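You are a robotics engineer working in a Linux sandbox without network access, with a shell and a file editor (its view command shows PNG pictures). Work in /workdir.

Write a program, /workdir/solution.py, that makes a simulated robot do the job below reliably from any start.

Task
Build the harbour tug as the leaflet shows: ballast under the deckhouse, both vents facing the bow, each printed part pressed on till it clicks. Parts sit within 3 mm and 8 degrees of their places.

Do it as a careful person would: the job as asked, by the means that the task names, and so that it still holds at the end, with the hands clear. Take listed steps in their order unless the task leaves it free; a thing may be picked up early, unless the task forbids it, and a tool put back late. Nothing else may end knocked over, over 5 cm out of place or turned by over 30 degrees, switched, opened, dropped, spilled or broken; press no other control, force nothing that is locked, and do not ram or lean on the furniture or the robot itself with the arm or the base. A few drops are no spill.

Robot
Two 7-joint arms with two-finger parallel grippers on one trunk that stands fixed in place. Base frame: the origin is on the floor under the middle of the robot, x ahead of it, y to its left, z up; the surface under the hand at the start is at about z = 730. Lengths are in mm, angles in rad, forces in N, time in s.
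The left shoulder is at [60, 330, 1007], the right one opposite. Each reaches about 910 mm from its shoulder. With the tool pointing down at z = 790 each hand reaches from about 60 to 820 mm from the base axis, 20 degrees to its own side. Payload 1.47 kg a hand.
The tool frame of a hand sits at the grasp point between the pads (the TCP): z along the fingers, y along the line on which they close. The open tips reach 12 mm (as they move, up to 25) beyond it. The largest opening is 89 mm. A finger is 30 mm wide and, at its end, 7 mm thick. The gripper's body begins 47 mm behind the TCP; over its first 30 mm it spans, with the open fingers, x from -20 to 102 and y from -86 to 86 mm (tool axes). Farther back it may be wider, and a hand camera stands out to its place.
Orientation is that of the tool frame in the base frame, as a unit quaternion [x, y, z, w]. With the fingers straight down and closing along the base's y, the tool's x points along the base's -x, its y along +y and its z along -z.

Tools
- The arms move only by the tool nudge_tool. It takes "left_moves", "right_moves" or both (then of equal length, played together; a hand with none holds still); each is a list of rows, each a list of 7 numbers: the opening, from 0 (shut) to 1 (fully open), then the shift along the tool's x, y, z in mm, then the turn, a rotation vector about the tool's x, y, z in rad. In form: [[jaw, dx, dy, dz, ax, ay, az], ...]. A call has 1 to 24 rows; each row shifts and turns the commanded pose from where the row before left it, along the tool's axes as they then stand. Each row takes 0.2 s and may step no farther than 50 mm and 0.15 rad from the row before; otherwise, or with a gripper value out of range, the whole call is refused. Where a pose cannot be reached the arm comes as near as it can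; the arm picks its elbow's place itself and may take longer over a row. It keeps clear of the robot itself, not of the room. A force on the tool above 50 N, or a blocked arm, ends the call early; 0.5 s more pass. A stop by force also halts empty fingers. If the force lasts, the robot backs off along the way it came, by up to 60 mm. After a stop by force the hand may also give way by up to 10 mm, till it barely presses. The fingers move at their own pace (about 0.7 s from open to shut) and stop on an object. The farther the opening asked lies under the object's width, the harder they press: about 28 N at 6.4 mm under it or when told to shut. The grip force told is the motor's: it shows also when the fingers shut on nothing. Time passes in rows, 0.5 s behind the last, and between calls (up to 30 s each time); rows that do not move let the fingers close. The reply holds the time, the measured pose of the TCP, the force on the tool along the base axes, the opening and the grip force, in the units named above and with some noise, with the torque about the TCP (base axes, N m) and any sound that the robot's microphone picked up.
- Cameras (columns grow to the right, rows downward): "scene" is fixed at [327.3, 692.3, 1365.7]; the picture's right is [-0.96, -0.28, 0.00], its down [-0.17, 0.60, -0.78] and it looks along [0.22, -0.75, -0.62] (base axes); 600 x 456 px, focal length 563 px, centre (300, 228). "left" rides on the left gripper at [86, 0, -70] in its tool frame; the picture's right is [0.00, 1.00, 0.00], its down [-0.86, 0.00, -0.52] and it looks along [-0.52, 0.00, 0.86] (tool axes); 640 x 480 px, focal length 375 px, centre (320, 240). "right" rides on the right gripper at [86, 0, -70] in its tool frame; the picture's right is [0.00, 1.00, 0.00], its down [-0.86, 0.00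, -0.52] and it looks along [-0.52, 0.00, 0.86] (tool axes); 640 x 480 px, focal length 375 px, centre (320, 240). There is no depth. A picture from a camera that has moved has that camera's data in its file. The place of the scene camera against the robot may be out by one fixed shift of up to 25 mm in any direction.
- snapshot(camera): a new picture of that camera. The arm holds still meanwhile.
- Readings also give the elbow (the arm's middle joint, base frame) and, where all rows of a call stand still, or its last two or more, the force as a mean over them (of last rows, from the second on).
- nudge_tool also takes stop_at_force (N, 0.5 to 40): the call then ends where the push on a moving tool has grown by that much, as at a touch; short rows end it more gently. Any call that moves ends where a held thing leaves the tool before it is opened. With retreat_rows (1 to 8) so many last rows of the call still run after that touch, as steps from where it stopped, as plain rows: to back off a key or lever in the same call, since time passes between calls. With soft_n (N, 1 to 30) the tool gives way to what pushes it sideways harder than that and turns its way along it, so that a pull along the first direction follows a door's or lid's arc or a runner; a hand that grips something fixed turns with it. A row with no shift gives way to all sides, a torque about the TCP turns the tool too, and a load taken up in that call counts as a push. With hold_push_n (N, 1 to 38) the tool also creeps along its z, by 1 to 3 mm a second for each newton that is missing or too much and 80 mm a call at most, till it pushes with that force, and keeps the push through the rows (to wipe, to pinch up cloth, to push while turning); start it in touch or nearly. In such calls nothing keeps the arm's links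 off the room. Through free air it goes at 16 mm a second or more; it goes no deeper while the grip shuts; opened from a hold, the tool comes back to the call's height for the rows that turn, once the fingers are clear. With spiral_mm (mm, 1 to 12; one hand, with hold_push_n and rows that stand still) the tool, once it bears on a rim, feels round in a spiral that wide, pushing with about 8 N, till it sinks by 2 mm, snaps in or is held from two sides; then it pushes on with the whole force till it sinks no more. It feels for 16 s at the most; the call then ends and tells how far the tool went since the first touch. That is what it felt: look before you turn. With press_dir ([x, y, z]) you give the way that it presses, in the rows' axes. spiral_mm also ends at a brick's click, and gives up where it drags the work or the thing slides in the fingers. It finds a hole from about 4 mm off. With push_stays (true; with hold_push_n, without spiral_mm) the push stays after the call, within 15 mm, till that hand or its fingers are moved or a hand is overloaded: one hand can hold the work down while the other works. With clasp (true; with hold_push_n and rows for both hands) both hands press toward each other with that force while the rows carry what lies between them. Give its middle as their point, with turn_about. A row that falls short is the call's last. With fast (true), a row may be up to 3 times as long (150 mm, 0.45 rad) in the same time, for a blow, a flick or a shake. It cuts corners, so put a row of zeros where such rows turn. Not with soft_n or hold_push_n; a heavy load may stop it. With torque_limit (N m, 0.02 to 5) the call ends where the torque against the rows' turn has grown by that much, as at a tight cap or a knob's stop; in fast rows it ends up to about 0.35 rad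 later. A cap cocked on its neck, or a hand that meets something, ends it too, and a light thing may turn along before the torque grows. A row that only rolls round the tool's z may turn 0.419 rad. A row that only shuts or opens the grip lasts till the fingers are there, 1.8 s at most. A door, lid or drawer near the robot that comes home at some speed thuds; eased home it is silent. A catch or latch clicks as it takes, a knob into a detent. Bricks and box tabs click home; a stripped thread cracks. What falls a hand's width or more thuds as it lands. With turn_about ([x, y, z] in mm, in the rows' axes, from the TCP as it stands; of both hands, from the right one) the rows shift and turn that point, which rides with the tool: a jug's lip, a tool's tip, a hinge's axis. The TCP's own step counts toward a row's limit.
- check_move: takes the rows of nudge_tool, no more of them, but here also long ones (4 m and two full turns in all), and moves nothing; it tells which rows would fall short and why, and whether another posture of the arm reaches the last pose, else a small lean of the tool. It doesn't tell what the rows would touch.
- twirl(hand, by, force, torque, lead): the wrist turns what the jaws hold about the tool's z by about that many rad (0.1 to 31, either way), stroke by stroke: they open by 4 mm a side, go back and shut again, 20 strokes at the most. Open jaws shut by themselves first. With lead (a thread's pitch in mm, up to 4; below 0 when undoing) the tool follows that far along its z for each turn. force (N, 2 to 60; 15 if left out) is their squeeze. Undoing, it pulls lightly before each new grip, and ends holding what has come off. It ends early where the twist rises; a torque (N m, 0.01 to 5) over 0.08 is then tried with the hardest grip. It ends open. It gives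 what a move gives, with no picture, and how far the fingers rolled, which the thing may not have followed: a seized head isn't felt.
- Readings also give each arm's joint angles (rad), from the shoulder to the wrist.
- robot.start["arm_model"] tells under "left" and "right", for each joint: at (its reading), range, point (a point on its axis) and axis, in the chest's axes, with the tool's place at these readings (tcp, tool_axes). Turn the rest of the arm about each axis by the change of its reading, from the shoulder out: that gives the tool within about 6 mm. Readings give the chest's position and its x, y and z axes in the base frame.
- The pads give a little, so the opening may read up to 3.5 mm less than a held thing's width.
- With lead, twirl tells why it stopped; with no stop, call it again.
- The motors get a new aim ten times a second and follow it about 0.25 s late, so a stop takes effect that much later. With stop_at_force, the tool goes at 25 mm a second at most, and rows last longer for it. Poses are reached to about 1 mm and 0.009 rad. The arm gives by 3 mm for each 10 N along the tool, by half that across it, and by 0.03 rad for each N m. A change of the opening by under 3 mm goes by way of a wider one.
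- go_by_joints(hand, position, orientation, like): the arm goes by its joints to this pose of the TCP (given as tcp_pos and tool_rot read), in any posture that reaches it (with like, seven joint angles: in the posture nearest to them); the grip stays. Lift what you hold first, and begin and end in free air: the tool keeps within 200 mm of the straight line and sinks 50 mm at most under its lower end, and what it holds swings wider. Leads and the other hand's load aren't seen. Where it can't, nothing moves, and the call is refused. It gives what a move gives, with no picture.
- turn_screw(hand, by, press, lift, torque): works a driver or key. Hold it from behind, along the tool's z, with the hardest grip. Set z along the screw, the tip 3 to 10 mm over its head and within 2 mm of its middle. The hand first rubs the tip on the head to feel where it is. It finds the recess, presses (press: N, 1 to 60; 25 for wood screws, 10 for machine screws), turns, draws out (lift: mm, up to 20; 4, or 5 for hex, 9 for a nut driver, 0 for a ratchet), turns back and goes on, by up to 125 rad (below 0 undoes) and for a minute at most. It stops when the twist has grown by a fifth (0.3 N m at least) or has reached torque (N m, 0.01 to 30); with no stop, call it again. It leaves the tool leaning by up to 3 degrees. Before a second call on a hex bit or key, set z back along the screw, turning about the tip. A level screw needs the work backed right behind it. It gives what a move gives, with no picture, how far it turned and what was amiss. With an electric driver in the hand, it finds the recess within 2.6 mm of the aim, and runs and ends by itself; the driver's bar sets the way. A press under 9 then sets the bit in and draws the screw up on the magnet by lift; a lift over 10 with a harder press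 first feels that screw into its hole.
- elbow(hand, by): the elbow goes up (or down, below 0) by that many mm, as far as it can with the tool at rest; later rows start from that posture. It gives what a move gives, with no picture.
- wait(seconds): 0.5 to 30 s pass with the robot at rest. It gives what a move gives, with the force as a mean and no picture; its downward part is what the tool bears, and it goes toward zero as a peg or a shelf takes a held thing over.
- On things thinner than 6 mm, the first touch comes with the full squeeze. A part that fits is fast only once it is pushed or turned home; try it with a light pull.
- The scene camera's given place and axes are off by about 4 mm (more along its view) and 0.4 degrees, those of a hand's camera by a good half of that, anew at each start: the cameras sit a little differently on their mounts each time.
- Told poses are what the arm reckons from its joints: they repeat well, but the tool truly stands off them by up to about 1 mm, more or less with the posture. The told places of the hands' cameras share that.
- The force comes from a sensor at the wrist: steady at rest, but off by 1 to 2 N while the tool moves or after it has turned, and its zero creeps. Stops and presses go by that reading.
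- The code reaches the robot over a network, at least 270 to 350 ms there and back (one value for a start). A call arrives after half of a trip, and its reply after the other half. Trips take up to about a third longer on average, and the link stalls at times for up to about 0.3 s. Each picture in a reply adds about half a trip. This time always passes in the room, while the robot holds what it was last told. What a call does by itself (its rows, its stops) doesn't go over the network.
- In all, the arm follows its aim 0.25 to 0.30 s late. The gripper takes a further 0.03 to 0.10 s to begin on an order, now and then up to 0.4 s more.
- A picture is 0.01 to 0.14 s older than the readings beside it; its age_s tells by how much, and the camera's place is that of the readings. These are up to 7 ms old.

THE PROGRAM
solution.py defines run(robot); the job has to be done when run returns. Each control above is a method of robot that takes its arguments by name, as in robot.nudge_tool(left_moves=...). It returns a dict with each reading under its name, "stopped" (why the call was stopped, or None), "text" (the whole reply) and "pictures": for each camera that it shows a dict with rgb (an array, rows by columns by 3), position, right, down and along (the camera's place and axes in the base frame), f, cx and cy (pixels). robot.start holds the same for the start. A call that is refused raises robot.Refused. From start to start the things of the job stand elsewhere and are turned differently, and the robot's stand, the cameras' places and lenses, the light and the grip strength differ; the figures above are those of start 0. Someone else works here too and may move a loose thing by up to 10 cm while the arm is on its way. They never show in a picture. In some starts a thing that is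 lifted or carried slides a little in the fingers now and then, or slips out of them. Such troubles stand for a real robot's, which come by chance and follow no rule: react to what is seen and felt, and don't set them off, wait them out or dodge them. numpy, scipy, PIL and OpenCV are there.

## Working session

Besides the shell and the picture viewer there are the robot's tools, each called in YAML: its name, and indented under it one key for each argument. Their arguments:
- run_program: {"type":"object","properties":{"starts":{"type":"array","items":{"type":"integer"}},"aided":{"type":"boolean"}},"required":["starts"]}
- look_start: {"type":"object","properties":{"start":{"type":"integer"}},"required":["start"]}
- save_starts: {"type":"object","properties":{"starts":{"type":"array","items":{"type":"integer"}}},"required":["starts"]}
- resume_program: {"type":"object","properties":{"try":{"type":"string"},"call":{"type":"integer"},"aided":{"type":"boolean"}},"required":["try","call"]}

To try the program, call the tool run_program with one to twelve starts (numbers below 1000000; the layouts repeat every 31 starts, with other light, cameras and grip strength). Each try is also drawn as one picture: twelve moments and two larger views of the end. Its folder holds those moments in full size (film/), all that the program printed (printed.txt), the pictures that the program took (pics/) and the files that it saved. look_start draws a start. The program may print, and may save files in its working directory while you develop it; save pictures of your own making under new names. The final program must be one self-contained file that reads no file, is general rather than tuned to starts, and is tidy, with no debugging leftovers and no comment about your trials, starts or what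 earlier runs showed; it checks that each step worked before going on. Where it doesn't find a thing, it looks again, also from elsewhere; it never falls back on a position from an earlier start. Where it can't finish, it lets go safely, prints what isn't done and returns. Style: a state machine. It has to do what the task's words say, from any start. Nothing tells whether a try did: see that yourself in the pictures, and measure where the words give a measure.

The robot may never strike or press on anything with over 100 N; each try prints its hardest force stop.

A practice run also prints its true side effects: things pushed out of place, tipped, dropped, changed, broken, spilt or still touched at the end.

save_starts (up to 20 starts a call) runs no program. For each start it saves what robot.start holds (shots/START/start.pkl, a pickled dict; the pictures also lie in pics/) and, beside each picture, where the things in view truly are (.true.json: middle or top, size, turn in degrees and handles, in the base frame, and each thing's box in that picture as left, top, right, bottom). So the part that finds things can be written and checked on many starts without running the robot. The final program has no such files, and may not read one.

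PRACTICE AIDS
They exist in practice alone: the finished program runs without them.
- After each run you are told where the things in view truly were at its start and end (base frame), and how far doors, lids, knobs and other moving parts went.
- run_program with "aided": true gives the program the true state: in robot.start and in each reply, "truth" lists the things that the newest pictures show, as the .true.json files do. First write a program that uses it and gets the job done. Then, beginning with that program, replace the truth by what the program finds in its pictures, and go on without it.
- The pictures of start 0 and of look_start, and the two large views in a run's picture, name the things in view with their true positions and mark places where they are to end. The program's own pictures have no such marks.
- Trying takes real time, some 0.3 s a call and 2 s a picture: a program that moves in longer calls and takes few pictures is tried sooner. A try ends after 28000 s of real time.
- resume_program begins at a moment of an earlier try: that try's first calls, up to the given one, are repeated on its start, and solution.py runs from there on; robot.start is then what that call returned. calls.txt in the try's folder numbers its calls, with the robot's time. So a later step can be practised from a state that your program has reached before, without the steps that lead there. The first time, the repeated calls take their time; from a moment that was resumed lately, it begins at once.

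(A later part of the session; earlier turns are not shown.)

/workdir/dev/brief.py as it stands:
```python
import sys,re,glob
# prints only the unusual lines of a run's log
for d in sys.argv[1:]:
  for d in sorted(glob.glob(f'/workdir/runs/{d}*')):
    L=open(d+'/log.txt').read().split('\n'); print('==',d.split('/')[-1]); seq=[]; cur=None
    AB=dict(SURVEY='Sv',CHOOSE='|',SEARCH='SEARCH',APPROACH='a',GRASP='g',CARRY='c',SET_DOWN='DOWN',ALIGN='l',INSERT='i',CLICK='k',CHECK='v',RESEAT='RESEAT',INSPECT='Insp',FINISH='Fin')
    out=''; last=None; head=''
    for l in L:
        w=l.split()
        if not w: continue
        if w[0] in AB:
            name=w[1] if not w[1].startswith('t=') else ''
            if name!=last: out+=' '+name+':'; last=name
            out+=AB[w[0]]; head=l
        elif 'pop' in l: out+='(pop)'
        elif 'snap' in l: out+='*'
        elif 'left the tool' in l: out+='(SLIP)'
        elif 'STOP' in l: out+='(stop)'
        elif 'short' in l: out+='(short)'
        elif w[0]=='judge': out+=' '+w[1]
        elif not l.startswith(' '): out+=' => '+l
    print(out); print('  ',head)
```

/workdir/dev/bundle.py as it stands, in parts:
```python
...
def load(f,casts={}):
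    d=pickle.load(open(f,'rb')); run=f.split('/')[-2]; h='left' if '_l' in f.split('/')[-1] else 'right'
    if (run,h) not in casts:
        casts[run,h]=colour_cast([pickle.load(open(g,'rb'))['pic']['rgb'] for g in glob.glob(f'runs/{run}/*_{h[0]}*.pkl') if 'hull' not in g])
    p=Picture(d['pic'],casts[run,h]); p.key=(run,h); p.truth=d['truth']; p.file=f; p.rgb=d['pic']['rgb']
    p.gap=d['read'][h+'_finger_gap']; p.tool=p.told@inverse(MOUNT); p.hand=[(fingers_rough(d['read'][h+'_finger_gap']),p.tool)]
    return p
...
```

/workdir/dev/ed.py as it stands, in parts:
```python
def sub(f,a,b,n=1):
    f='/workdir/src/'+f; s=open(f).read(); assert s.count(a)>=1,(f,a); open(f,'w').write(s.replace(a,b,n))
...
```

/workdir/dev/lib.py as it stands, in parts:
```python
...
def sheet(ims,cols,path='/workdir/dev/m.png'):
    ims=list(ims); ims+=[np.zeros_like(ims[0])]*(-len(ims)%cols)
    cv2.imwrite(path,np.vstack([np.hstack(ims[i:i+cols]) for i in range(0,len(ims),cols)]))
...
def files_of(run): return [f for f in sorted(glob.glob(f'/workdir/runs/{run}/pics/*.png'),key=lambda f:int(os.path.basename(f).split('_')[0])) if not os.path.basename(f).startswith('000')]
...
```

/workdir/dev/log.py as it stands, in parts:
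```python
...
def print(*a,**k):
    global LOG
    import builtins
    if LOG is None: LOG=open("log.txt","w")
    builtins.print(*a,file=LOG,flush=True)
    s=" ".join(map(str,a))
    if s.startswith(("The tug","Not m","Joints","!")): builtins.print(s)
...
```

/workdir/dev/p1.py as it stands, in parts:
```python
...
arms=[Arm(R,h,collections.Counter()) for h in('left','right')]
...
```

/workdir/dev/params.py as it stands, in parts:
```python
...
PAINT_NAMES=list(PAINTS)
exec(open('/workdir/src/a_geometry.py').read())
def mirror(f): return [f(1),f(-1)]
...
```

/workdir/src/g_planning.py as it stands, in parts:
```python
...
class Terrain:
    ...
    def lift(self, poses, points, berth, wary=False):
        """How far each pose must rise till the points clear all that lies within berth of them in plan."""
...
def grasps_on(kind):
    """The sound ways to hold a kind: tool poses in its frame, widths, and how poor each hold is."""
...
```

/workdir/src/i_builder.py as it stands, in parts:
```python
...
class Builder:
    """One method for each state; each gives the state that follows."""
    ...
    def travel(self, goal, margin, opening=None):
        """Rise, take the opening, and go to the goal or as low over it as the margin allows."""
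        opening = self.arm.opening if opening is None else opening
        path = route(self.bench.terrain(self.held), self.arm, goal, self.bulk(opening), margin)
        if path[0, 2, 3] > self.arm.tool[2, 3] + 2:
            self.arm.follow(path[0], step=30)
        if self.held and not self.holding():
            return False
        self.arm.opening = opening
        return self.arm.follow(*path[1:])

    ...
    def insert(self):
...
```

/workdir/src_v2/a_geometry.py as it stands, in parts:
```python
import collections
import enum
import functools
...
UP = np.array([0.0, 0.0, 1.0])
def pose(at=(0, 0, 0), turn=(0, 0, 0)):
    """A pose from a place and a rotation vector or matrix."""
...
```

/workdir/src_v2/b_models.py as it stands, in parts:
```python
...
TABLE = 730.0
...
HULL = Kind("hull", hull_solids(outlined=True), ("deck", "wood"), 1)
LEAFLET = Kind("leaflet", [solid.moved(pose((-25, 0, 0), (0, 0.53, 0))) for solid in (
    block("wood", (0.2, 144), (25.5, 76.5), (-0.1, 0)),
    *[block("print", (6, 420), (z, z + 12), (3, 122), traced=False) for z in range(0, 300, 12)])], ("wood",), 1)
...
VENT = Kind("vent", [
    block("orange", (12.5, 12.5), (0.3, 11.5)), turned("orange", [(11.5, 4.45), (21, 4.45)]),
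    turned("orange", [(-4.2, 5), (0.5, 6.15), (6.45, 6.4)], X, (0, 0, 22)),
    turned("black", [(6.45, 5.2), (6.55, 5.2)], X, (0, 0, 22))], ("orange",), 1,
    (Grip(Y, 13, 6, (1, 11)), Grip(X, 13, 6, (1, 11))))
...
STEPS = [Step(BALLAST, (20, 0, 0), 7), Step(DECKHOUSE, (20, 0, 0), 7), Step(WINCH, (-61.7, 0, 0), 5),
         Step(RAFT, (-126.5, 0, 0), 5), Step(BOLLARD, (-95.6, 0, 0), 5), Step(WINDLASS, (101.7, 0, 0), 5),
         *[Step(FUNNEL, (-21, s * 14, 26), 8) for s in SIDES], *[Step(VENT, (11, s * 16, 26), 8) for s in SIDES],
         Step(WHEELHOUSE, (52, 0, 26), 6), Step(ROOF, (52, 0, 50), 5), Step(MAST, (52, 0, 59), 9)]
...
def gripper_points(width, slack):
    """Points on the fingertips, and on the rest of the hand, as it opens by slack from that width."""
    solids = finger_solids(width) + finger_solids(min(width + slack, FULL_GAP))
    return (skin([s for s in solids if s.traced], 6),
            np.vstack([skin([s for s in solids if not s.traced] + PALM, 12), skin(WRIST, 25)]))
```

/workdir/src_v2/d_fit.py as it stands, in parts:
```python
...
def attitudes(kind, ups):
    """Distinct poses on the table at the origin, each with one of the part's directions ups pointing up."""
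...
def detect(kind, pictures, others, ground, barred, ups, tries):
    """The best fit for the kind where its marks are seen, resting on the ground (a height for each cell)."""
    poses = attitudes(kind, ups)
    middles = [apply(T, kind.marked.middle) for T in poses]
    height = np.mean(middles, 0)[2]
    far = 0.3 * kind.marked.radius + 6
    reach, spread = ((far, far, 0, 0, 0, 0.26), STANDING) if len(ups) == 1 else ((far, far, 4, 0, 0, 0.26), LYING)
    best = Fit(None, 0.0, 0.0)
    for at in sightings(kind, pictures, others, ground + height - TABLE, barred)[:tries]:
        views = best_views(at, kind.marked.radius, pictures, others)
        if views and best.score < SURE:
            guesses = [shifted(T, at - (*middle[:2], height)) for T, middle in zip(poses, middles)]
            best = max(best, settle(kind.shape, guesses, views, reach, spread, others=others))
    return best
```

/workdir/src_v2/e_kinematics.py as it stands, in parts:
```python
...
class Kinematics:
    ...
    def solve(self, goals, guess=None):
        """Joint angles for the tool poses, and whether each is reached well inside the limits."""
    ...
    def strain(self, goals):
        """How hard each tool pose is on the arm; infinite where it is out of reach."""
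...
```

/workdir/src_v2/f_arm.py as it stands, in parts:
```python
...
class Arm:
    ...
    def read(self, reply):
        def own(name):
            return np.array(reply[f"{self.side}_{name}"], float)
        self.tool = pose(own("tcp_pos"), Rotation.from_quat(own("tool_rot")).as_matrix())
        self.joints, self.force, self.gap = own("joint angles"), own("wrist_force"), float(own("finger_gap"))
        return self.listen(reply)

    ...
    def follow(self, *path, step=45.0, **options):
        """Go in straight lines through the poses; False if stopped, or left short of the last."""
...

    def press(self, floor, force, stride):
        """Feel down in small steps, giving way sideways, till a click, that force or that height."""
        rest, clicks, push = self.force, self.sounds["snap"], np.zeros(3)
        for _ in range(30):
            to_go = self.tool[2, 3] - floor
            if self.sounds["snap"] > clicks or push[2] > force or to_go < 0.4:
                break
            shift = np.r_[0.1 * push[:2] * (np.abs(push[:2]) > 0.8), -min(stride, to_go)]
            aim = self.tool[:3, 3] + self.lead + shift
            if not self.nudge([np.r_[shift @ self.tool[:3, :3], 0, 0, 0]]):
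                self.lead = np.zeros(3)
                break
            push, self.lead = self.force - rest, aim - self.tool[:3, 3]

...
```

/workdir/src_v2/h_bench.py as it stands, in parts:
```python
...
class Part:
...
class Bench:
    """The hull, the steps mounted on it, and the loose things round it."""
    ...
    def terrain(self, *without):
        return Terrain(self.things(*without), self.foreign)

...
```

```bash
cd /workdir; cat dev/ed.py; python - <<'EOF'
import sys; sys.path.insert(0,'dev')
from ed import *
sub('f_arm.py','''    def press(self, floor, force, stride):''','''    def cruise(self, path):
        """Follow a long path through free air, piece by piece; False if stopped, or left short."""
        for first in range(0, len(path), 8):
            if not self.follow(*path[first:first + 8]):
                return False
            self.raise_elbow()
        return True

    def raise_elbow(self):
        """Undo the elbow's straying with the tool at rest, lest the shoulder run into its stop."""
        if abs(self.joints[2]) > 0.4:
            place, turn = self.tool[:3, 3].tolist(), Rotation.from_matrix(self.tool[:3, :3]).as_quat().tolist()
            upright = self.kinematics.solve([self.tool], self.joints * (1, 1, 0, 1, 1, 1, 1))[0][0]
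            count = 1 + int(np.abs(upright - self.joints).max() / 0.4)
            with contextlib.suppress(self.robot.Refused):
                for like in np.linspace(self.joints, upright, count + 1)[1:]:
                    self.read(self.robot.go_by_joints(hand=self.side, position=place, orientation=turn, like=like.tolist()))

    def press(self, floor, force, stride):''')
sub('a_geometry.py','import enum','import contextlib\nimport enum')
sub('i_builder.py','return self.arm.follow(*path[1:])','return self.arm.cruise(path[1:])')
EOF
grep -v "      find" runs/030_start182/log.txt | cut -c1-170 | head -30;  grep "      find" runs/030_start182/log.txt | head -24 | cut -c1-120; ls runs/030_start182/*.pkl | head -3
```

```text
def sub(f,a,b,n=1):
    f='/workdir/src/'+f; s=open(f).read(); assert s.count(a)>=1,(f,a); open(f,'w').write(s.replace(a,b,n))
def span(f,a,b,new):
    f='/workdir/src/'+f; s=open(f).read(); i=s.index(a); j=s.index(b,i) if b else len(s); open(f,'w').write(s[:i]+new+s[j:])
SURVEY ballast t=0 call=0 pic=0 cpu=1 {}
CHOOSE ballast t=50 call=20 pic=8 cpu=52 {}
CHOOSE ballast t=50 call=20 pic=8 cpu=52 {}
SEARCH ballast t=50 call=20 pic=8 cpu=52 {}
CHOOSE ballast t=311 call=65 pic=26 cpu=175 {}
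SEARCH ballast t=311 call=65 pic=26 cpu=175 {}
CHOOSE ballast t=660 call=128 pic=50 cpu=531 {}
SEARCH ballast t=660 call=128 pic=50 cpu=531 {}
CHOOSE ballast t=902 call=175 pic=67 cpu=833 {}
CHOOSE ballast t=902 call=175 pic=67 cpu=833 {}
SEARCH ballast t=902 call=175 pic=67 cpu=833 {}
       short [ 3.8 -1.   5.1  1.4  0.4 -0.7] [-2.79, 1.1, 2.26, 2.33, -0.75, 1.66, 0.75]
CHOOSE ballast t=1318 call=255 pic=89 cpu=960 {}
FINISH ballast t=1318 call=255 pic=89 cpu=960 {}
Not mounted: ballast, deckhouse, winch, raft, bollard, windlass, funnel, funnel, vent, vent, wheelhouse, roof, mast
      find hull ([508.0, 57.0, 729.0], [0.0, -0.0, 10.0]) 0.55/1143 5s
      find leaflet ([684.0, 529.0, 734.0], [-0.0, -0.0, 10.0]) 0.59/221 3s
      find deckhouse ([486.0, 285.0, 730.0], [0.0, 0.0, 10.0]) 0.69/642 4s
      find ballast ([817.0, 453.0, 729.0], [0.0, 0.0, 10.0]) 0.74/49 2s
      find roof ([508.0, -185.0, 730.0], [-0.0, -0.0, 10.0]) 0.72/290 2s
      find raft ([743.0, 255.0, 730.0], [0.0, 0.0, 10.0]) 0.39/262 9s
      find wheelhouse ([585.0, -251.0, 730.0], [-0.0, -0.0, 10.0]) 0.66/286 3s
      find winch ([656.0, 237.0, 730.0], [-0.0, 0.0, 10.0]) 0.60/264 3s
      find windlass ([728.0, -139.0, 730.0], [-0.0, -0.0, 10.0]) 0.65/212 2s
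      find bollard ([572.0, 409.0, 730.0], [0.0, 0.0, 10.0]) 0.67/135 2s
      find funnel ([568.0, -55.0, 729.0], [0.0, -0.0, 10.0]) 0.49/171 2s
      find funnel ([750.0, -242.0, 729.0], [-0.0, -0.0, 10.0]) 0.42/126 2s
      find vent ([789.0, -73.0, 730.0], [-0.0, 0.0, 10.0]) 0.56/113 2s
      find vent ([772.0, -176.0, 730.0], [-0.0, -0.0, 10.0]) 0.72/100 2s
      find mast ([529.0, -124.0, 730.0], [0.0, -0.0, 10.0]) 0.51/193 2s
      find ballast None 0.00/0 0s
      find ballast None 0.00/0 1s
      find ballast ([817.0, 453.0, 729.0], [0.0, 0.0, 10.0]) 0.38/71 11s
      find ballast None 0.00/0 1s
      find ballast None 0.00/0 0s
      find ballast ([816.0, 456.0, 729.0], [-0.0, 0.0, 10.0]) 0.43/43 9s
      find ballast None 0.00/0 1s
      find ballast ([759.0, 251.0, 729.0], [-0.0, 0.0, 10.0]) 0.00/10 2s
      find ballast ([839.0, 95.0, 764.0], [-10.0, 0.0, 0.0]) 0.11/100 10s
runs/030_start182/state_0020.pkl
runs/030_start182/state_0065.pkl
runs/030_start182/state_0128.pkl
```

```bash
cd /workdir; python dev/brief.py 030 2>&1 | cut -c1-700; sed -n 1,200p runs/030_start180/log.txt | grep -n "deckhouse\|STOP" | cut -c1-170 | head -50
```

```text
== 030_start158
 ballast:Sv|agcliv|SEARCH|kv deckhouse:|agc|SEARCH|a|SEARCH|a|SEARCH||SEARCH|a|Fin => Not mounted: deckhouse, winch, raft, bollard, windlass, funnel, funnel, vent, vent, wheelhouse, roof, mast
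   FINISH deckhouse t=581 call=156 pic=50 cpu=851 {}
== 030_start160
 ballast:Sv|SEARCH|agcliv deckhouse:|a|a|agcli*v winch:|a(short)(short)|a(short)(short)(short)|a(short)gcDOWN|agcli*v raft:|agcli*v bollard:|agcl|cDOWN|agcli*v windlass:|agc(short)|c(short)|cl(short)(short)|c(short)|c(short)|c(short)|c(short)|c(short)|c(short)|c(short)|c(short)|c(short)|c(short)|c(short)|c(short)|c(short)|Fin(stop)(short) => Not mounted: windlass, funnel, funnel, vent, vent, wheelhouse, roof, mast
   FINISH windlass t=692 call=297 pic=75 cpu=229 {'snap': 4}
== 030_start167
 ballast:Sv|agcli(stop)v deckhouse:|agcli|cDOWN|agcli*v winch:|agcli*v raft:|agcli*v bollard:|agcDOWN|agcli*v windlass:|agcl|cDOWN|agcl|cDOWN|agcli*v funnel:|a(short)(short)|a(short)(short)|a(short)(short)|a(short)(short)|agc(short)|c(short)|c(short)|c(short)|c(short)|c(short)|c(short)|c(short)|c(short)|c(short)|c(short)|c(short)|Fin(short)(stop)(short)(short) => Not mounted: funnel, funnel, vent, vent, wheelhouse, roof, mast
   FINISH funnel t=666 call=343 pic=73 cpu=116 {'snap': 5}
== 030_start180
 ballast:Sv|agcliv deckhouse:|ag|ag|ag|ag|agcli*(stop)v winch:|agcli*v raft:|agcli*v bollard:|agcli*v windlass:|agcli*v funnel:|agcli*(stop)v|agclik*v vent:|agclik*v||SEARCH||SEARCH|SEARCH|SEARCH|Fin => Not mounted: vent, wheelhouse, roof, mast
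   FINISH vent t=2859 call=625 pic=177 cpu=6646 {'snap': 8}
== 030_start182
 ballast:Sv||SEARCH|SEARCH|SEARCH||SEARCH(short)|Fin => Not mounted: ballast, deckhouse, winch, raft, bollard, windlass, funnel, funnel, vent, vent, wheelhouse, roof, mast
   FINISH ballast t=1318 call=255 pic=89 cpu=960 {}
== 030_start184
 ballast:Sv|agcliv|SEARCH|a|SEARCH|kv deckhouse:|agcli*v winch:|agcli*v raft:|agcl|cDOWN|agcli*v bollard:|agcli*v windlass:|agcli*v funnel:|agclik*v|agc(short)|c(short)|c(short)|c(short)|c(short)|c(short)|c(short)|c(short)|c(short)|c(short)|c(short)|c(short)|c(short)|c(short)|c(short)|c(short)|Fin(stop)(short) => Not mounted: funnel, vent, vent, wheelhouse, roof, mast
   FINISH funnel t=638 call=333 pic=69 cpu=140 {'snap': 6}
4:      find deckhouse ([600.0, 391.0, 730.0], [-0.0, 0.0, 10.0]) 0.52/775 4s
37:CHOOSE deckhouse t=117 call=49 pic=14 cpu=48 {}
38:APPROACH deckhouse t=117 call=49 pic=14 cpu=49 {}
40:      refit deckhouse [0.1 6.2 0.  0.  0.  0.1] 0.77/444
41:      refit deckhouse [ 0.1 -0.1  0.   0.   0.   0. ] 0.70/602
42:GRASP deckhouse t=127 call=54 pic=16 cpu=51 {}
43:      refit deckhouse [6.5 0.3 0.  0.  0.  0.2] 0.24/536
44:CHOOSE deckhouse t=132 call=57 pic=17 cpu=51 {}
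45:APPROACH deckhouse t=132 call=57 pic=17 cpu=52 {}
47:      refit deckhouse [-6.5 -0.4  0.   0.   0.  -0.2] 0.77/458
48:      refit deckhouse [-0.1  0.2  0.   0.   0.   0.2] 0.73/601
49:GRASP deckhouse t=139 call=62 pic=19 cpu=54 {}
50:      refit deckhouse [6.7 0.2 0.  0.  0.  0.2] 0.24/536
51:CHOOSE deckhouse t=144 call=65 pic=20 cpu=55 {}
52:APPROACH deckhouse t=144 call=65 pic=20 cpu=55 {}
54:      refit deckhouse [-6.8 -0.5  0.   0.   0.  -0.3] 0.78/458
55:      refit deckhouse [0.4 0.1 0.  0.  0.  0.2] 0.70/605
56:GRASP deckhouse t=151 call=70 pic=22 cpu=57 {}
57:      refit deckhouse [ 5.5  0.6  0.   0.   0.  -0.2] 0.23/541
58:CHOOSE deckhouse t=156 call=73 pic=23 cpu=57 {}
59:APPROACH deckhouse t=156 call=73 pic=23 cpu=58 {}
61:      refit deckhouse [-5.9 -0.5  0.   0.   0.  -0. ] 0.78/458
62:      refit deckhouse [ 0.3 -0.   0.   0.   0.   0.2] 0.70/602
63:GRASP deckhouse t=163 call=78 pic=25 cpu=60 {}
64:      refit deckhouse [ 5.5  0.5  0.   0.   0.  -0.1] 0.23/538
65:CHOOSE deckhouse t=169 call=81 pic=26 cpu=60 {}
66:APPROACH deckhouse t=169 call=81 pic=26 cpu=61 {}
68:      refit deckhouse [-5.6 -0.6  0.   0.   0.  -0.1] 0.78/458
69:      refit deckhouse [0.2 0.2 0.  0.  0.  0.3] 0.69/602
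70:GRASP deckhouse t=176 call=86 pic=28 cpu=63 {}
71:      refit deckhouse [ 0.4  0.1  0.   0.   0.  -0.2] 0.50/563
72:CARRY deckhouse t=184 call=90 pic=29 cpu=63 {}
74:ALIGN deckhouse t=188 call=92 pic=29 cpu=63 {}
79:INSERT deckhouse t=192 call=96 pic=31 cpu=64 {}
82:       STOP stopped in row 2 (left hand): it sank and bears again, or is held from two sides; the comm [434.6 122.8 797.6] 51.8
83:CHECK deckhouse t=201 call=103 pic=31 cpu=64 {'snap': 1}
85:      refit deckhouse [ 0.1 -0.1 -0.4 -0.3  0.3 -0.8] 0.70/690
190:       STOP stopped in row 2 (right hand): it sank and bears again, or is held from two sides; the com [451.4  80.  834. ] 16.9
```

```bash
cd /workdir; cat dev/p1.py; cat > dev/st.py <<'EOF'
from lib import *
exec(compile(open('/workdir/src/i_builder.py').read(),'i','exec'))
NAMES={k.name:k for k in (HULL,*Bench.BOLDEST_FIRST)}
class R: start=pickle.load(open('/workdir/shots/0/start.pkl','rb'))
def builder(f):
    b=Builder(R); d=pickle.load(open('/workdir/runs/'+f,'rb'))
    b.bench.parts=[Part(NAMES[n],T,l) for n,T,l in d['parts']]; b.bench.hull=b.bench.parts[0]; b.bench.mounted=[STEPS[i] for i in d['mounted']]
    b.bench.foreign=np.unpackbits(d['foreign']).reshape(500,750).astype(bool); b.sounds.clear(); b.sounds.update(d['sounds']); b.arm=b.arms[d['arm']]; b.unheard=d['unheard']
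    for a,(c,e,o) in zip(b.arms,d['arms']): a.cast,a.mount_error,a.opening=c,e,o
    return b
def plan_img(t):
    im=cv2.applyColorMap(np.uint8(np.clip((t.heights-TABLE)*2,0,255)),cv2.COLORMAP_JET); im[t.foreign]//=2
    return im[::-1,::-1].copy()
EOF
cd dev; OMP_NUM_THREADS=1 python - <<'EOF'
from st import *
ims=[]
for f in('030_start182/state_0020.pkl','030_start180/state_0020.pkl'):
    b=builder(f); ims.append(cv2.resize(plan_img(b.bench.terrain()),None,fx=.5,fy=.5))
for s in (182,180):
    im=cv2.imread(f'/workdir/runs/030_start{s}/pics/000_scene.png'); ims.append(cv2.resize(im,(750,500)))
sheet(ims,2)
EOF
```

```text
exec(open('/workdir/dev/lib.py').read())
class R: start=pickle.load(open(sorted(glob.glob('/workdir/shots/*/start.pkl'))[0],'rb'))
arms=[Arm(R,h,collections.Counter()) for h in('left','right')]
F=np.zeros((500,750),bool); F[:60]=True
for L in map(int,sys.argv[1:]):
    th=truth_of(L); H=[T for k,T in th if k is HULL][0]; parts=[Part(k,T) for k,T in th if k is not HULL]
    done=[]; pl=Planner(arms); out=[]; t0=time.time()
    for st in STEPS:
        for n in range(4):
            best=None
            for p in parts:
                if p.kind is not st.kind: continue
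                ter=Terrain([(HULL.shape,H),*[(s.kind.shape,H@s.place) for s in done],*[(q.kind.shape,q.pose) for q in parts if q is not p]],F)
                m=pl.next_move(ter,p,H,st)
                if m and (best is None or m.cost<best[0].cost): best=m,p
            if best is None: out.append(f'{st.kind.name}:NONE'); break
            m,p=best; T=p.pose@m.grasp
            if m.cost>3.5 or T[2,2]>-.9: out.append(f"{st.kind.name[:4]}{'' if m.mounts else '>'}{m.arm.side[0]}{m.width:.0f}/{np.degrees(np.arccos(-T[2,2].clip(-1,1))):.0f}°/{m.cost:.1f}")
            if m.mounts: parts.remove(p); break
            p.pose=m.to
        done.append(st)
    print(L,round(time.time()-t0),' '.join(out),flush=True)Traceback (most recent call last):
  File "<stdin>", line 4, in <module>
  File "/workdir/dev/st.py", line 6, in builder
    b=Builder(R); d=pickle.load(open('/workdir/runs/'+f,'rb'))
                                ~~~~^^^^^^^^^^^^^^^^^^^^^^^^^
FileNotFoundError: [Errno 2] No such file or directory: '/workdir/runs/030_start180/state_0020.pkl'
```

View /workdir/dev/m.png

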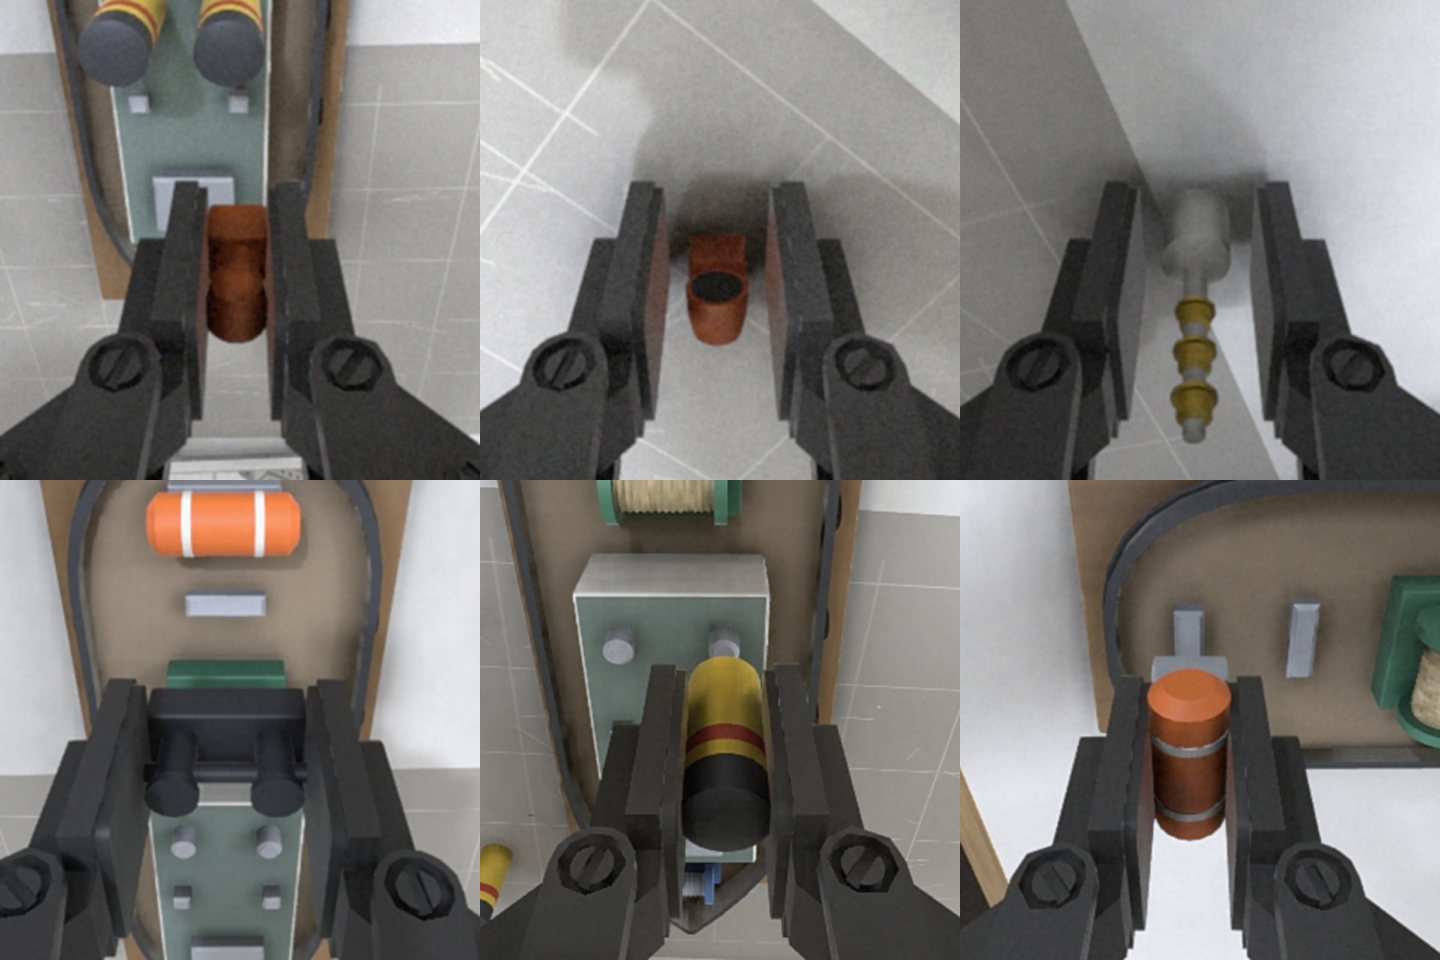

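```bash
cd /workdir/dev; ls ../runs/030_start180/*.pkl | xargs -n1 basename | tr '\n' ' '; OMP_NUM_THREADS=1 python - <<'EOF'
from st import *
ims=[]
for s in (182,180):
    b=builder(sorted(glob.glob(f'/workdir/runs/030_start{s}/state*'))[0][14:]); ims.append(cv2.resize(plan_img(b.bench.terrain()),(600,400)))
for s in (182,180):
    im=cv2.imread(f'/workdir/runs/030_start{s}/pics/000_scene.png'); ims.append(cv2.resize(im,(600,400)))
sheet(ims,2)
EOF
```

```text
state_0022.pkl state_0049.pkl state_0057.pkl state_0065.pkl state_0073.pkl state_0081.pkl state_0105.pkl state_0129.pkl state_0158.pkl state_0189.pkl state_0214.pkl state_0243.pkl state_0284.pkl state_0322.pkl state_0377.pkl state_0453.pkl state_0534.pkl state_0625.pkl 
```

View /workdir/dev/m.png

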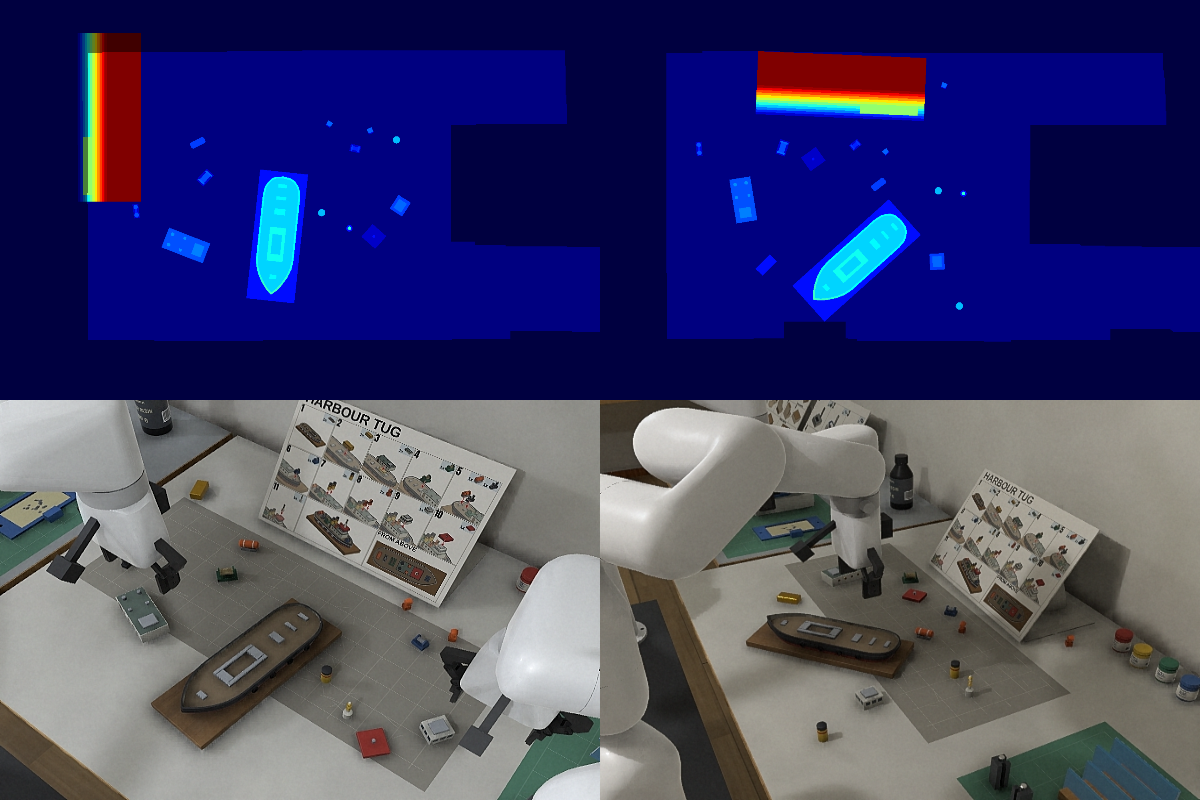

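```bash
cd /workdir/dev; OMP_NUM_THREADS=1 python - <<'EOF'
from st import *
names=collections.Counter()
for L in range(31):
    s=''
    for t in ALLT[L]:
        n=t['name']; names[n]+=1
        if 'leaflet' in n: s+=f" leaflet {np.round(t['centre'])} {t['yaw']}"
    far=[(t['name'].split()[-1],np.round(t['centre'][:2]).astype(int).tolist()) for t in ALLT[L] if t['name'].split()[-1] in KIND and (t['centre'][0]>815)]
    print(L,s,far)
print(names)
for L in (0,5,25,27):
  for t in ALLT[L]:
    if t['name'].split()[-1] not in KIND: print(L,t['name'],np.round(t['centre']),t.get('size'),t['yaw'])
EOF
grep -h "find leaflet" ../runs/0{25,30}*/log.txt | cut -c1-100 | head -12
```

```text
0  []
1  []
2  [('block', [847, 340]), ('wheelhouse', [843, -218])]
3  []
4  []
5  [('deckhouse', [850, 450])]
6  []
7  []
8  []
9  [('funnel', [847, -297])]
10  []
11  [('roof', [882, -169])]
12  []
13  []
14  []
15  []
16  []
17  []
18  [('deckhouse', [858, 342])]
19  []
20  [('raft', [862, 263])]
21  []
22  []
23  []
24  [('funnel', [839, -299])]
25  [('vent', [886, -111])]
26  []
27  [('block', [816, 454])]
28  [('wheelhouse', [841, -234])]
29  []
30  [('raft', [825, -46])]
Counter({'tug funnel': 62, 'cowl vent': 62, 'corner post': 36, 'tug hull': 31, 'ballast block': 31, 'deckhouse': 31, 'towing winch': 31, 'towing bollard': 31, 'life raft': 31, 'anchor windlass': 31, 'wheelhouse': 31, 'wheelhouse roof': 31, 'lamp mast': 31, 'clouded film': 1})
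5 corner post [ 586. -369.  766.] [22.0, 22.0, 71.0] 82.0
25 corner post [ 536. -369.  766.] [22.0, 22.0, 71.0] 82.0
27 corner post [ 536. -419.  766.] [22.0, 22.0, 71.0] 82.0
27 corner post [ 530. -481.  766.] [22.0, 22.0, 71.0] -96.0
      find leaflet ([817.0, 17.0, 734.0], [-0.0, -0.0, 10.0]) 0.53/164 2s
      find leaflet ([836.0, -182.0, 734.0], [-0.0, -0.0, 10.0]) 0.60/275 2s
      find leaflet ([833.0, -76.0, 733.0], [-0.0, -0.0, 10.0]) 0.52/215 2s
      find leaflet ([843.0, -231.0, 735.0], [-0.0, -0.0, 10.0]) 0.55/275 3s
      find leaflet ([891.0, -35.0, 733.0], [-0.0, 0.0, 10.0]) 0.46/186 2s
      find leaflet ([833.0, 2.0, 732.0], [-0.0, 0.0, 10.0]) 0.55/174 2s
      find leaflet ([826.0, 27.0, 733.0], [0.0, 0.0, 10.0]) 0.46/155 2s
      find leaflet ([684.0, 529.0, 734.0], [-0.0, -0.0, 10.0]) 0.59/221 3s
      find leaflet ([846.0, -70.0, 733.0], [-0.0, -0.0, 10.0]) 0.52/210 2s
```

```bash
cd /workdir; ls shots | wc -l; python - <<'EOF'
import glob,json,collections,numpy as np
L={}; other=collections.defaultdict(dict)
for f in glob.glob('shots/*/**/*.true.json',recursive=True):
    s=int(f.split('/')[1]); d=json.load(open(f))
    d=d if isinstance(d,list) else d.get('things',d)
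    for t in d:
        n=t['name']
        if 'leaflet' in n and 'tug' in n: L[s%31]=t
        other[n].setdefault(s%31,[]).append(t)
for k in sorted(L): print(k,L[k].get('centre',L[k].get('middle')),L[k].get('yaw'),end=' | ')
print()
for n,v in other.items():
    c=np.array([t.get('centre',t.get('top')) for ts in v.values() for t in ts]); t=list(v.values())[0][0]
    if n.split()[-1] not in 'hull block deckhouse winch bollard raft windlass funnel vent wheelhouse roof mast'.split(): print(n,len(v),c.min(0).round(),c.max(0).round(),t.get('size'))
EOF
```

```text
31

corner post 23 [ 530. -681.  766.] [ 586. -319.  766.] [22.0, 22.0, 71.0]
clouded film 1 [575. 580. 740.] [575. 580. 740.] [196.0, 116.0, 20.0]
```

```bash
cd /workdir; python - <<'EOF'
import sys; sys.path.insert(0,'dev')
from ed import *
sub('d_fit.py','''    poses = attitudes(kind, ups)
''','''    poses = [T for T in attitudes(kind, ups) if kind is not LEAFLET or T[0, 0] > 0.8]     # it faces the robot
''')
EOF
cd dev; OMP_NUM_THREADS=1 python - <<'EOF'
from st import *
b=builder('030_start180/state_0322.pkl'); bench=b.bench
part=[p for p in bench.parts if p.kind is VENT][0]; print(part.pose, part.lost)
g,w,poor=grasps_on(VENT); tools=part.pose@g; ter=bench.terrain(part)
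tips,hand=gripper_points(13,10)
ok1=(tools[:,2,2]<-.45); ok2=ter.lift(tools,tips,1)<-1.5; ok3=ter.lift(tools,hand,5)<-3
k=b.arms[0].kinematics
s50=np.isfinite(k.strain(pose(UP*50)@tools)); s0=np.isfinite(k.strain(tools))
print(len(g),ok1.sum(),(ok1&ok2).sum(),(ok1&ok2&ok3).sum(),(ok1&s50).sum(),(ok1&s0).sum(),(ok1&ok2&ok3&s50).sum())
i=np.flatnonzero(ok1&ok2&ok3); d=np.linalg.norm(tools[i,:3,3]-200*tools[i,:3,2]-k.shoulder,axis=1)
for j in i[np.argsort(d)[:3]]: print(tools[j,:3,3],tools[j,:3,2],k.solve(tools[j][None]), d.min())
i=np.flatnonzero(ok1&s0)
for j in i[:400:30]: print(tools[j,:3,3],tools[j,:3,2],ter.lift(tools[j][None],tips,1),ter.lift(tools[j][None],hand,5),k.solve(tools[j][None])[0])
print(k.points, k.tool, R.start['arm_model']['right']['range'])
EOF
```

```text
[[   0.93    0.37    0.    885.43]
 [  -0.37    0.93    0.   -110.54]
 [   0.      0.      1.    730.  ]
 [   0.      0.      0.      1.  ]] True
4200 1540 444 36 112 51 0
[ 878.   -129.04  758.67] [ 0.32  0.8  -0.5 ] (array([[ 0.02,  1.62,  0.19,  0.6 ,  0.95,  1.02, -1.64]]), array([False])) 768.7307486368486
[ 878.66 -127.38  757.64] [ 0.32  0.8  -0.5 ] (array([[ 0.04,  1.73,  0.18,  0.6 ,  0.91,  1.06, -1.57]]), array([False])) 768.7307486368486
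[ 879.33 -125.72  756.61] [ 0.32  0.8  -0.5 ] (array([[ 0.03,  1.6 ,  0.18,  0.6 ,  0.94,  0.99, -1.65]]), array([False])) 768.7307486368486
[ 866.93 -103.11  758.67] [ 0.8  -0.32 -0.5 ] [-3.87] [103.59] [[ 0.45  1.42 -0.22  0.69 -1.15  0.58 -1.39]]
[ 860.2  -100.4   746.12] [ 0.8  -0.32 -0.5 ] [8.68] [105.51] [[ 0.47  1.42 -0.22  0.73 -1.18  0.58  1.8 ]]
[[  60.2 -329.9 1006.9]
 [  60.2 -329.9 1006.9]
 [  30.7 -369.3 1295.7]
 [  76.3 -344.7 1303.8]
 [ 377.7 -173.5 1247.6]
 [ 377.7 -173.5 1247.6]
 [ 443.  -134.8 1150.4]] [[  -1.    -0.    -0.   442.6]
 [  -0.     1.     0.  -134.9]
 [   0.     0.    -1.  1000.6]
 [   0.     0.     0.     1. ]] [[-3.05433, 3.05433], [-2.02458, 2.05949], [-3.05433, 3.05433], [-0.05236, 3.15905], [-3.05433, 3.05433], [-1.65806, 3.10669], [-3.05433, 3.05433]]
```

```bash
cd /workdir; sed -n 17,200p runs/030_start158/log.txt | cut -c1-150
```

```text
CHOOSE ballast t=50 call=20 pic=8 cpu=64 {}
APPROACH ballast t=50 call=20 pic=8 cpu=65 {}
      move right 24 mounts cost 1.1 at [500.1  67.7 763.5] tilt 0 grasp [ 0.   0.  33.5] [ 0.  0. -1.]
      refit bollard [-0.7 -0.2  0.   0.   0.  -1.4] 0.27/103
      refit ballast [ 1.7 -2.2  0.   0.   0.   0.6] 0.57/122
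      refit ballast [-1.1  0.   0.   0.   0.   0.6] 0.69/163
GRASP ballast t=97 call=26 pic=10 cpu=66 {}
      refit ballast [-0.5  0.   0.   0.   0.  -0.2] 0.73/181
CARRY ballast t=102 call=30 pic=11 cpu=66 {}
      move right 24 mounts cost 1.1 at [502.4  67.8 762.9] tilt 0 grasp [ 0.7 -0.  32.9] [-0.  0. -1.]
ALIGN ballast t=107 call=32 pic=11 cpu=67 {}
      hold [-0.3 -0.  -0.   0.2  0.2 -1.3] ['0.63', '0.65'] True 23.9
      hull [ 0.6 -0.1 -0.9  0.   0.   0. ] 0.74/122 True
      hold [0.1 0.  0.5 0.2 0.6 1.2] ['0.66', '0.71'] True 23.9
      hull [-0.1  0.1 -0.2 -0.  -0.   0. ] 0.67/127 True
INSERT ballast t=111 call=36 pic=13 cpu=67 {}
      press [ 0.6 -0.6 -6.7] over floor -0.3 [ 0.3 -0.4  0.2]
      press [ 0.2  0.  -1.7] over floor 4.2 [-1.1 -0.4  5.7]
CHECK ballast t=125 call=48 pic=13 cpu=67 {}
      hull [-0.2 -0.   0.  -0.2  0.  -0. ] 0.78/174 True
      refit ballast [-2.2 -0.2  1.3  1.5  2.4 -0.7] 0.63/123
CHOOSE ballast t=126 call=50 pic=14 cpu=68 {}
SEARCH ballast t=126 call=50 pic=14 cpu=68 {}
      find ballast ([652.0, -154.0, 793.0], [0.0, -1.0, -10.0]) 0.48/48 4s
      find ballast ([653.0, -153.0, 793.0], [1.0, 0.0, -10.0]) 0.62/176 12s
CHOOSE ballast t=154 call=61 pic=18 cpu=85 {}
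CLICK ballast t=154 call=61 pic=18 cpu=85 {}
      press [ 0.4  0.  -4.3] over floor 6.5 [-2.7 -0.5  7.3]
CHECK ballast t=187 call=75 pic=18 cpu=85 {}
      hull [-0.3 -1.7  0.1  0.1  0.1  0. ] 0.43/222 False
      refit ballast [-1.7  0.2 -0.5 -1.5  2.4 -1.4] 0.56/85
CHOOSE deckhouse t=188 call=77 pic=19 cpu=86 {}
APPROACH deckhouse t=188 call=77 pic=19 cpu=87 {}
      move right 52 mounts cost 0.5 at [ 453.4 -104.6  755.7] tilt 0 grasp [ 0.   0.  25.7] [ 0.  0. -1.]
      refit funnel [-0.7 -0.3  0.   0.   0.   0. ] 0.52/123
      refit deckhouse [0.6 0.8 0.  0.  0.  0.3] 0.70/433
      refit deckhouse [-0.3  0.   0.   0.   0.   0. ] 0.65/582
GRASP deckhouse t=198 call=82 pic=21 cpu=90 {}
      refit deckhouse [0.  0.3 0.  0.  0.  0.1] 0.53/599
CARRY deckhouse t=207 call=86 pic=22 cpu=91 {}
      move right 52 mounts cost 0.5 at [ 454.  -105.5  756. ] tilt 0 grasp [-0.4  0.  26. ] [ 0.  0. -1.]
CHOOSE deckhouse t=211 call=88 pic=22 cpu=91 {}
SEARCH deckhouse t=211 call=88 pic=22 cpu=91 {}
       ['heard: thud'] [-0.1  0.4 -0.2]
      find deckhouse ([786.0, 67.0, 752.0], [0.0, 10.0, 0.0]) 0.22/43 12s
      find deckhouse ([864.0, 345.0, 721.0], [0.0, 0.0, 10.0]) 0.29/381 171s
CHOOSE deckhouse t=254 call=101 pic=26 cpu=276 {}
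APPROACH deckhouse t=254 call=101 pic=26 cpu=283 {}
      move left 52 [440.    0.  729.6] cost 9.7 at [856.7 345.1 758.1] tilt 24 grasp [ 6.9  0.  28.4] [-0.4  0.  -0.9]
      refit deckhouse [0. 0. 0. 0. 0. 0.] 0.05/301
      find deckhouse None 0.00/0 0s
CHOOSE deckhouse t=288 call=103 pic=27 cpu=285 {}
SEARCH deckhouse t=288 call=103 pic=27 cpu=285 {}
      find deckhouse None 0.00/0 0s
      find deckhouse ([684.0, 161.0, 782.0], [-10.0, -0.0, -0.0]) 0.26/65 41s
CHOOSE deckhouse t=304 call=112 pic=31 cpu=327 {}
APPROACH deckhouse t=304 call=112 pic=31 cpu=343 {}
      move left 52 [425.1  -8.6 784.9] cost 14.8 at [678.9 170.4 794.6] tilt 16 grasp [ -7.9   0.  -10.6] [1.  0.  0.3]
      refit winch [0. 0. 0. 0. 0. 0.] 0.00/0
      refit vent [-0.2 -0.5  0.   0.   0.   0.2] 0.59/79
      refit deckhouse [0. 0. 0. 0. 0. 0.] 0.13/117
      find deckhouse ([881.0, -264.0, 730.0], [0.0, -0.0, 10.0]) 0.36/31 2s
CHOOSE deckhouse t=341 call=114 pic=32 cpu=346 {}
SEARCH deckhouse t=341 call=114 pic=32 cpu=346 {}
      find deckhouse ([527.0, -156.0, 751.0], [-0.0, -10.0, -0.0]) 0.21/182 17s
      find deckhouse ([471.0, 150.0, 787.0], [7.0, -7.0, 0.0]) 0.21/30 113s
      find deckhouse ([699.0, 144.0, 788.0], [-10.0, -0.0, -0.0]) 0.16/292 13s
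      find deckhouse ([880.0, 284.0, 773.0], [-6.0, 5.0, 6.0]) 0.31/286 164s
CHOOSE deckhouse t=462 call=135 pic=40 cpu=655 {}
CHOOSE deckhouse t=462 call=135 pic=40 cpu=656 {}
SEARCH deckhouse t=462 call=135 pic=40 cpu=656 {}
      find deckhouse None 0.00/0 1s
      find deckhouse None 0.00/0 3s
      find deckhouse ([731.0, 140.0, 730.0], [0.0, 0.0, 10.0]) 0.11/287 5s
      find deckhouse ([710.0, 116.0, 789.0], [10.0, 0.0, -0.0]) 0.18/278 11s
      find deckhouse ([894.0, 280.0, 784.0], [-6.0, 6.0, 6.0]) 0.33/316 162s
CHOOSE deckhouse t=544 call=153 pic=49 cpu=840 {}
APPROACH deckhouse t=544 call=153 pic=49 cpu=847 {}
      move left 24 [440.    0.  729.6] cost 13.7 at [856.  329.1 805.9] tilt 36 grasp [32.  12.3 55.9] [ 0.  -0.6 -0.8]
      refit deckhouse [0. 0. 0. 0. 0. 0.] 0.01/433
      find deckhouse ([739.0, -515.0, 729.0], [0.0, -0.0, 10.0]) 0.28/127 2s
CHOOSE deckhouse t=581 call=156 pic=50 cpu=851 {}
FINISH deckhouse t=581 call=156 pic=50 cpu=851 {}
Not mounted: deckhouse, winch, raft, bollard, windlass, funnel, funnel, vent, vent, wheelhouse, roof, mast
```

```bash
cd /workdir/dev; OMP_NUM_THREADS=1 python - <<'EOF'
from st import *
fs=files_of('030_start158')
ims=[cv2.resize(cv2.imread(fs[n-1]),(480,360)) for n in (14,16,19,20,23,24,25,26,33)]
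sheet(ims,3)
EOF
sed -n 84,92p ../runs/030_start158/calls.txt
```

```text
84 204.0 s nudge_tool
85 204.3 s snapshot
86 206.9 s nudge_tool
87 208.2 s nudge_tool
88 211.4 s nudge_tool
89 213.1 s nudge_tool
90 214.3 s nudge_tool
91 220.0 s nudge_tool
92 222.6 s nudge_tool
```

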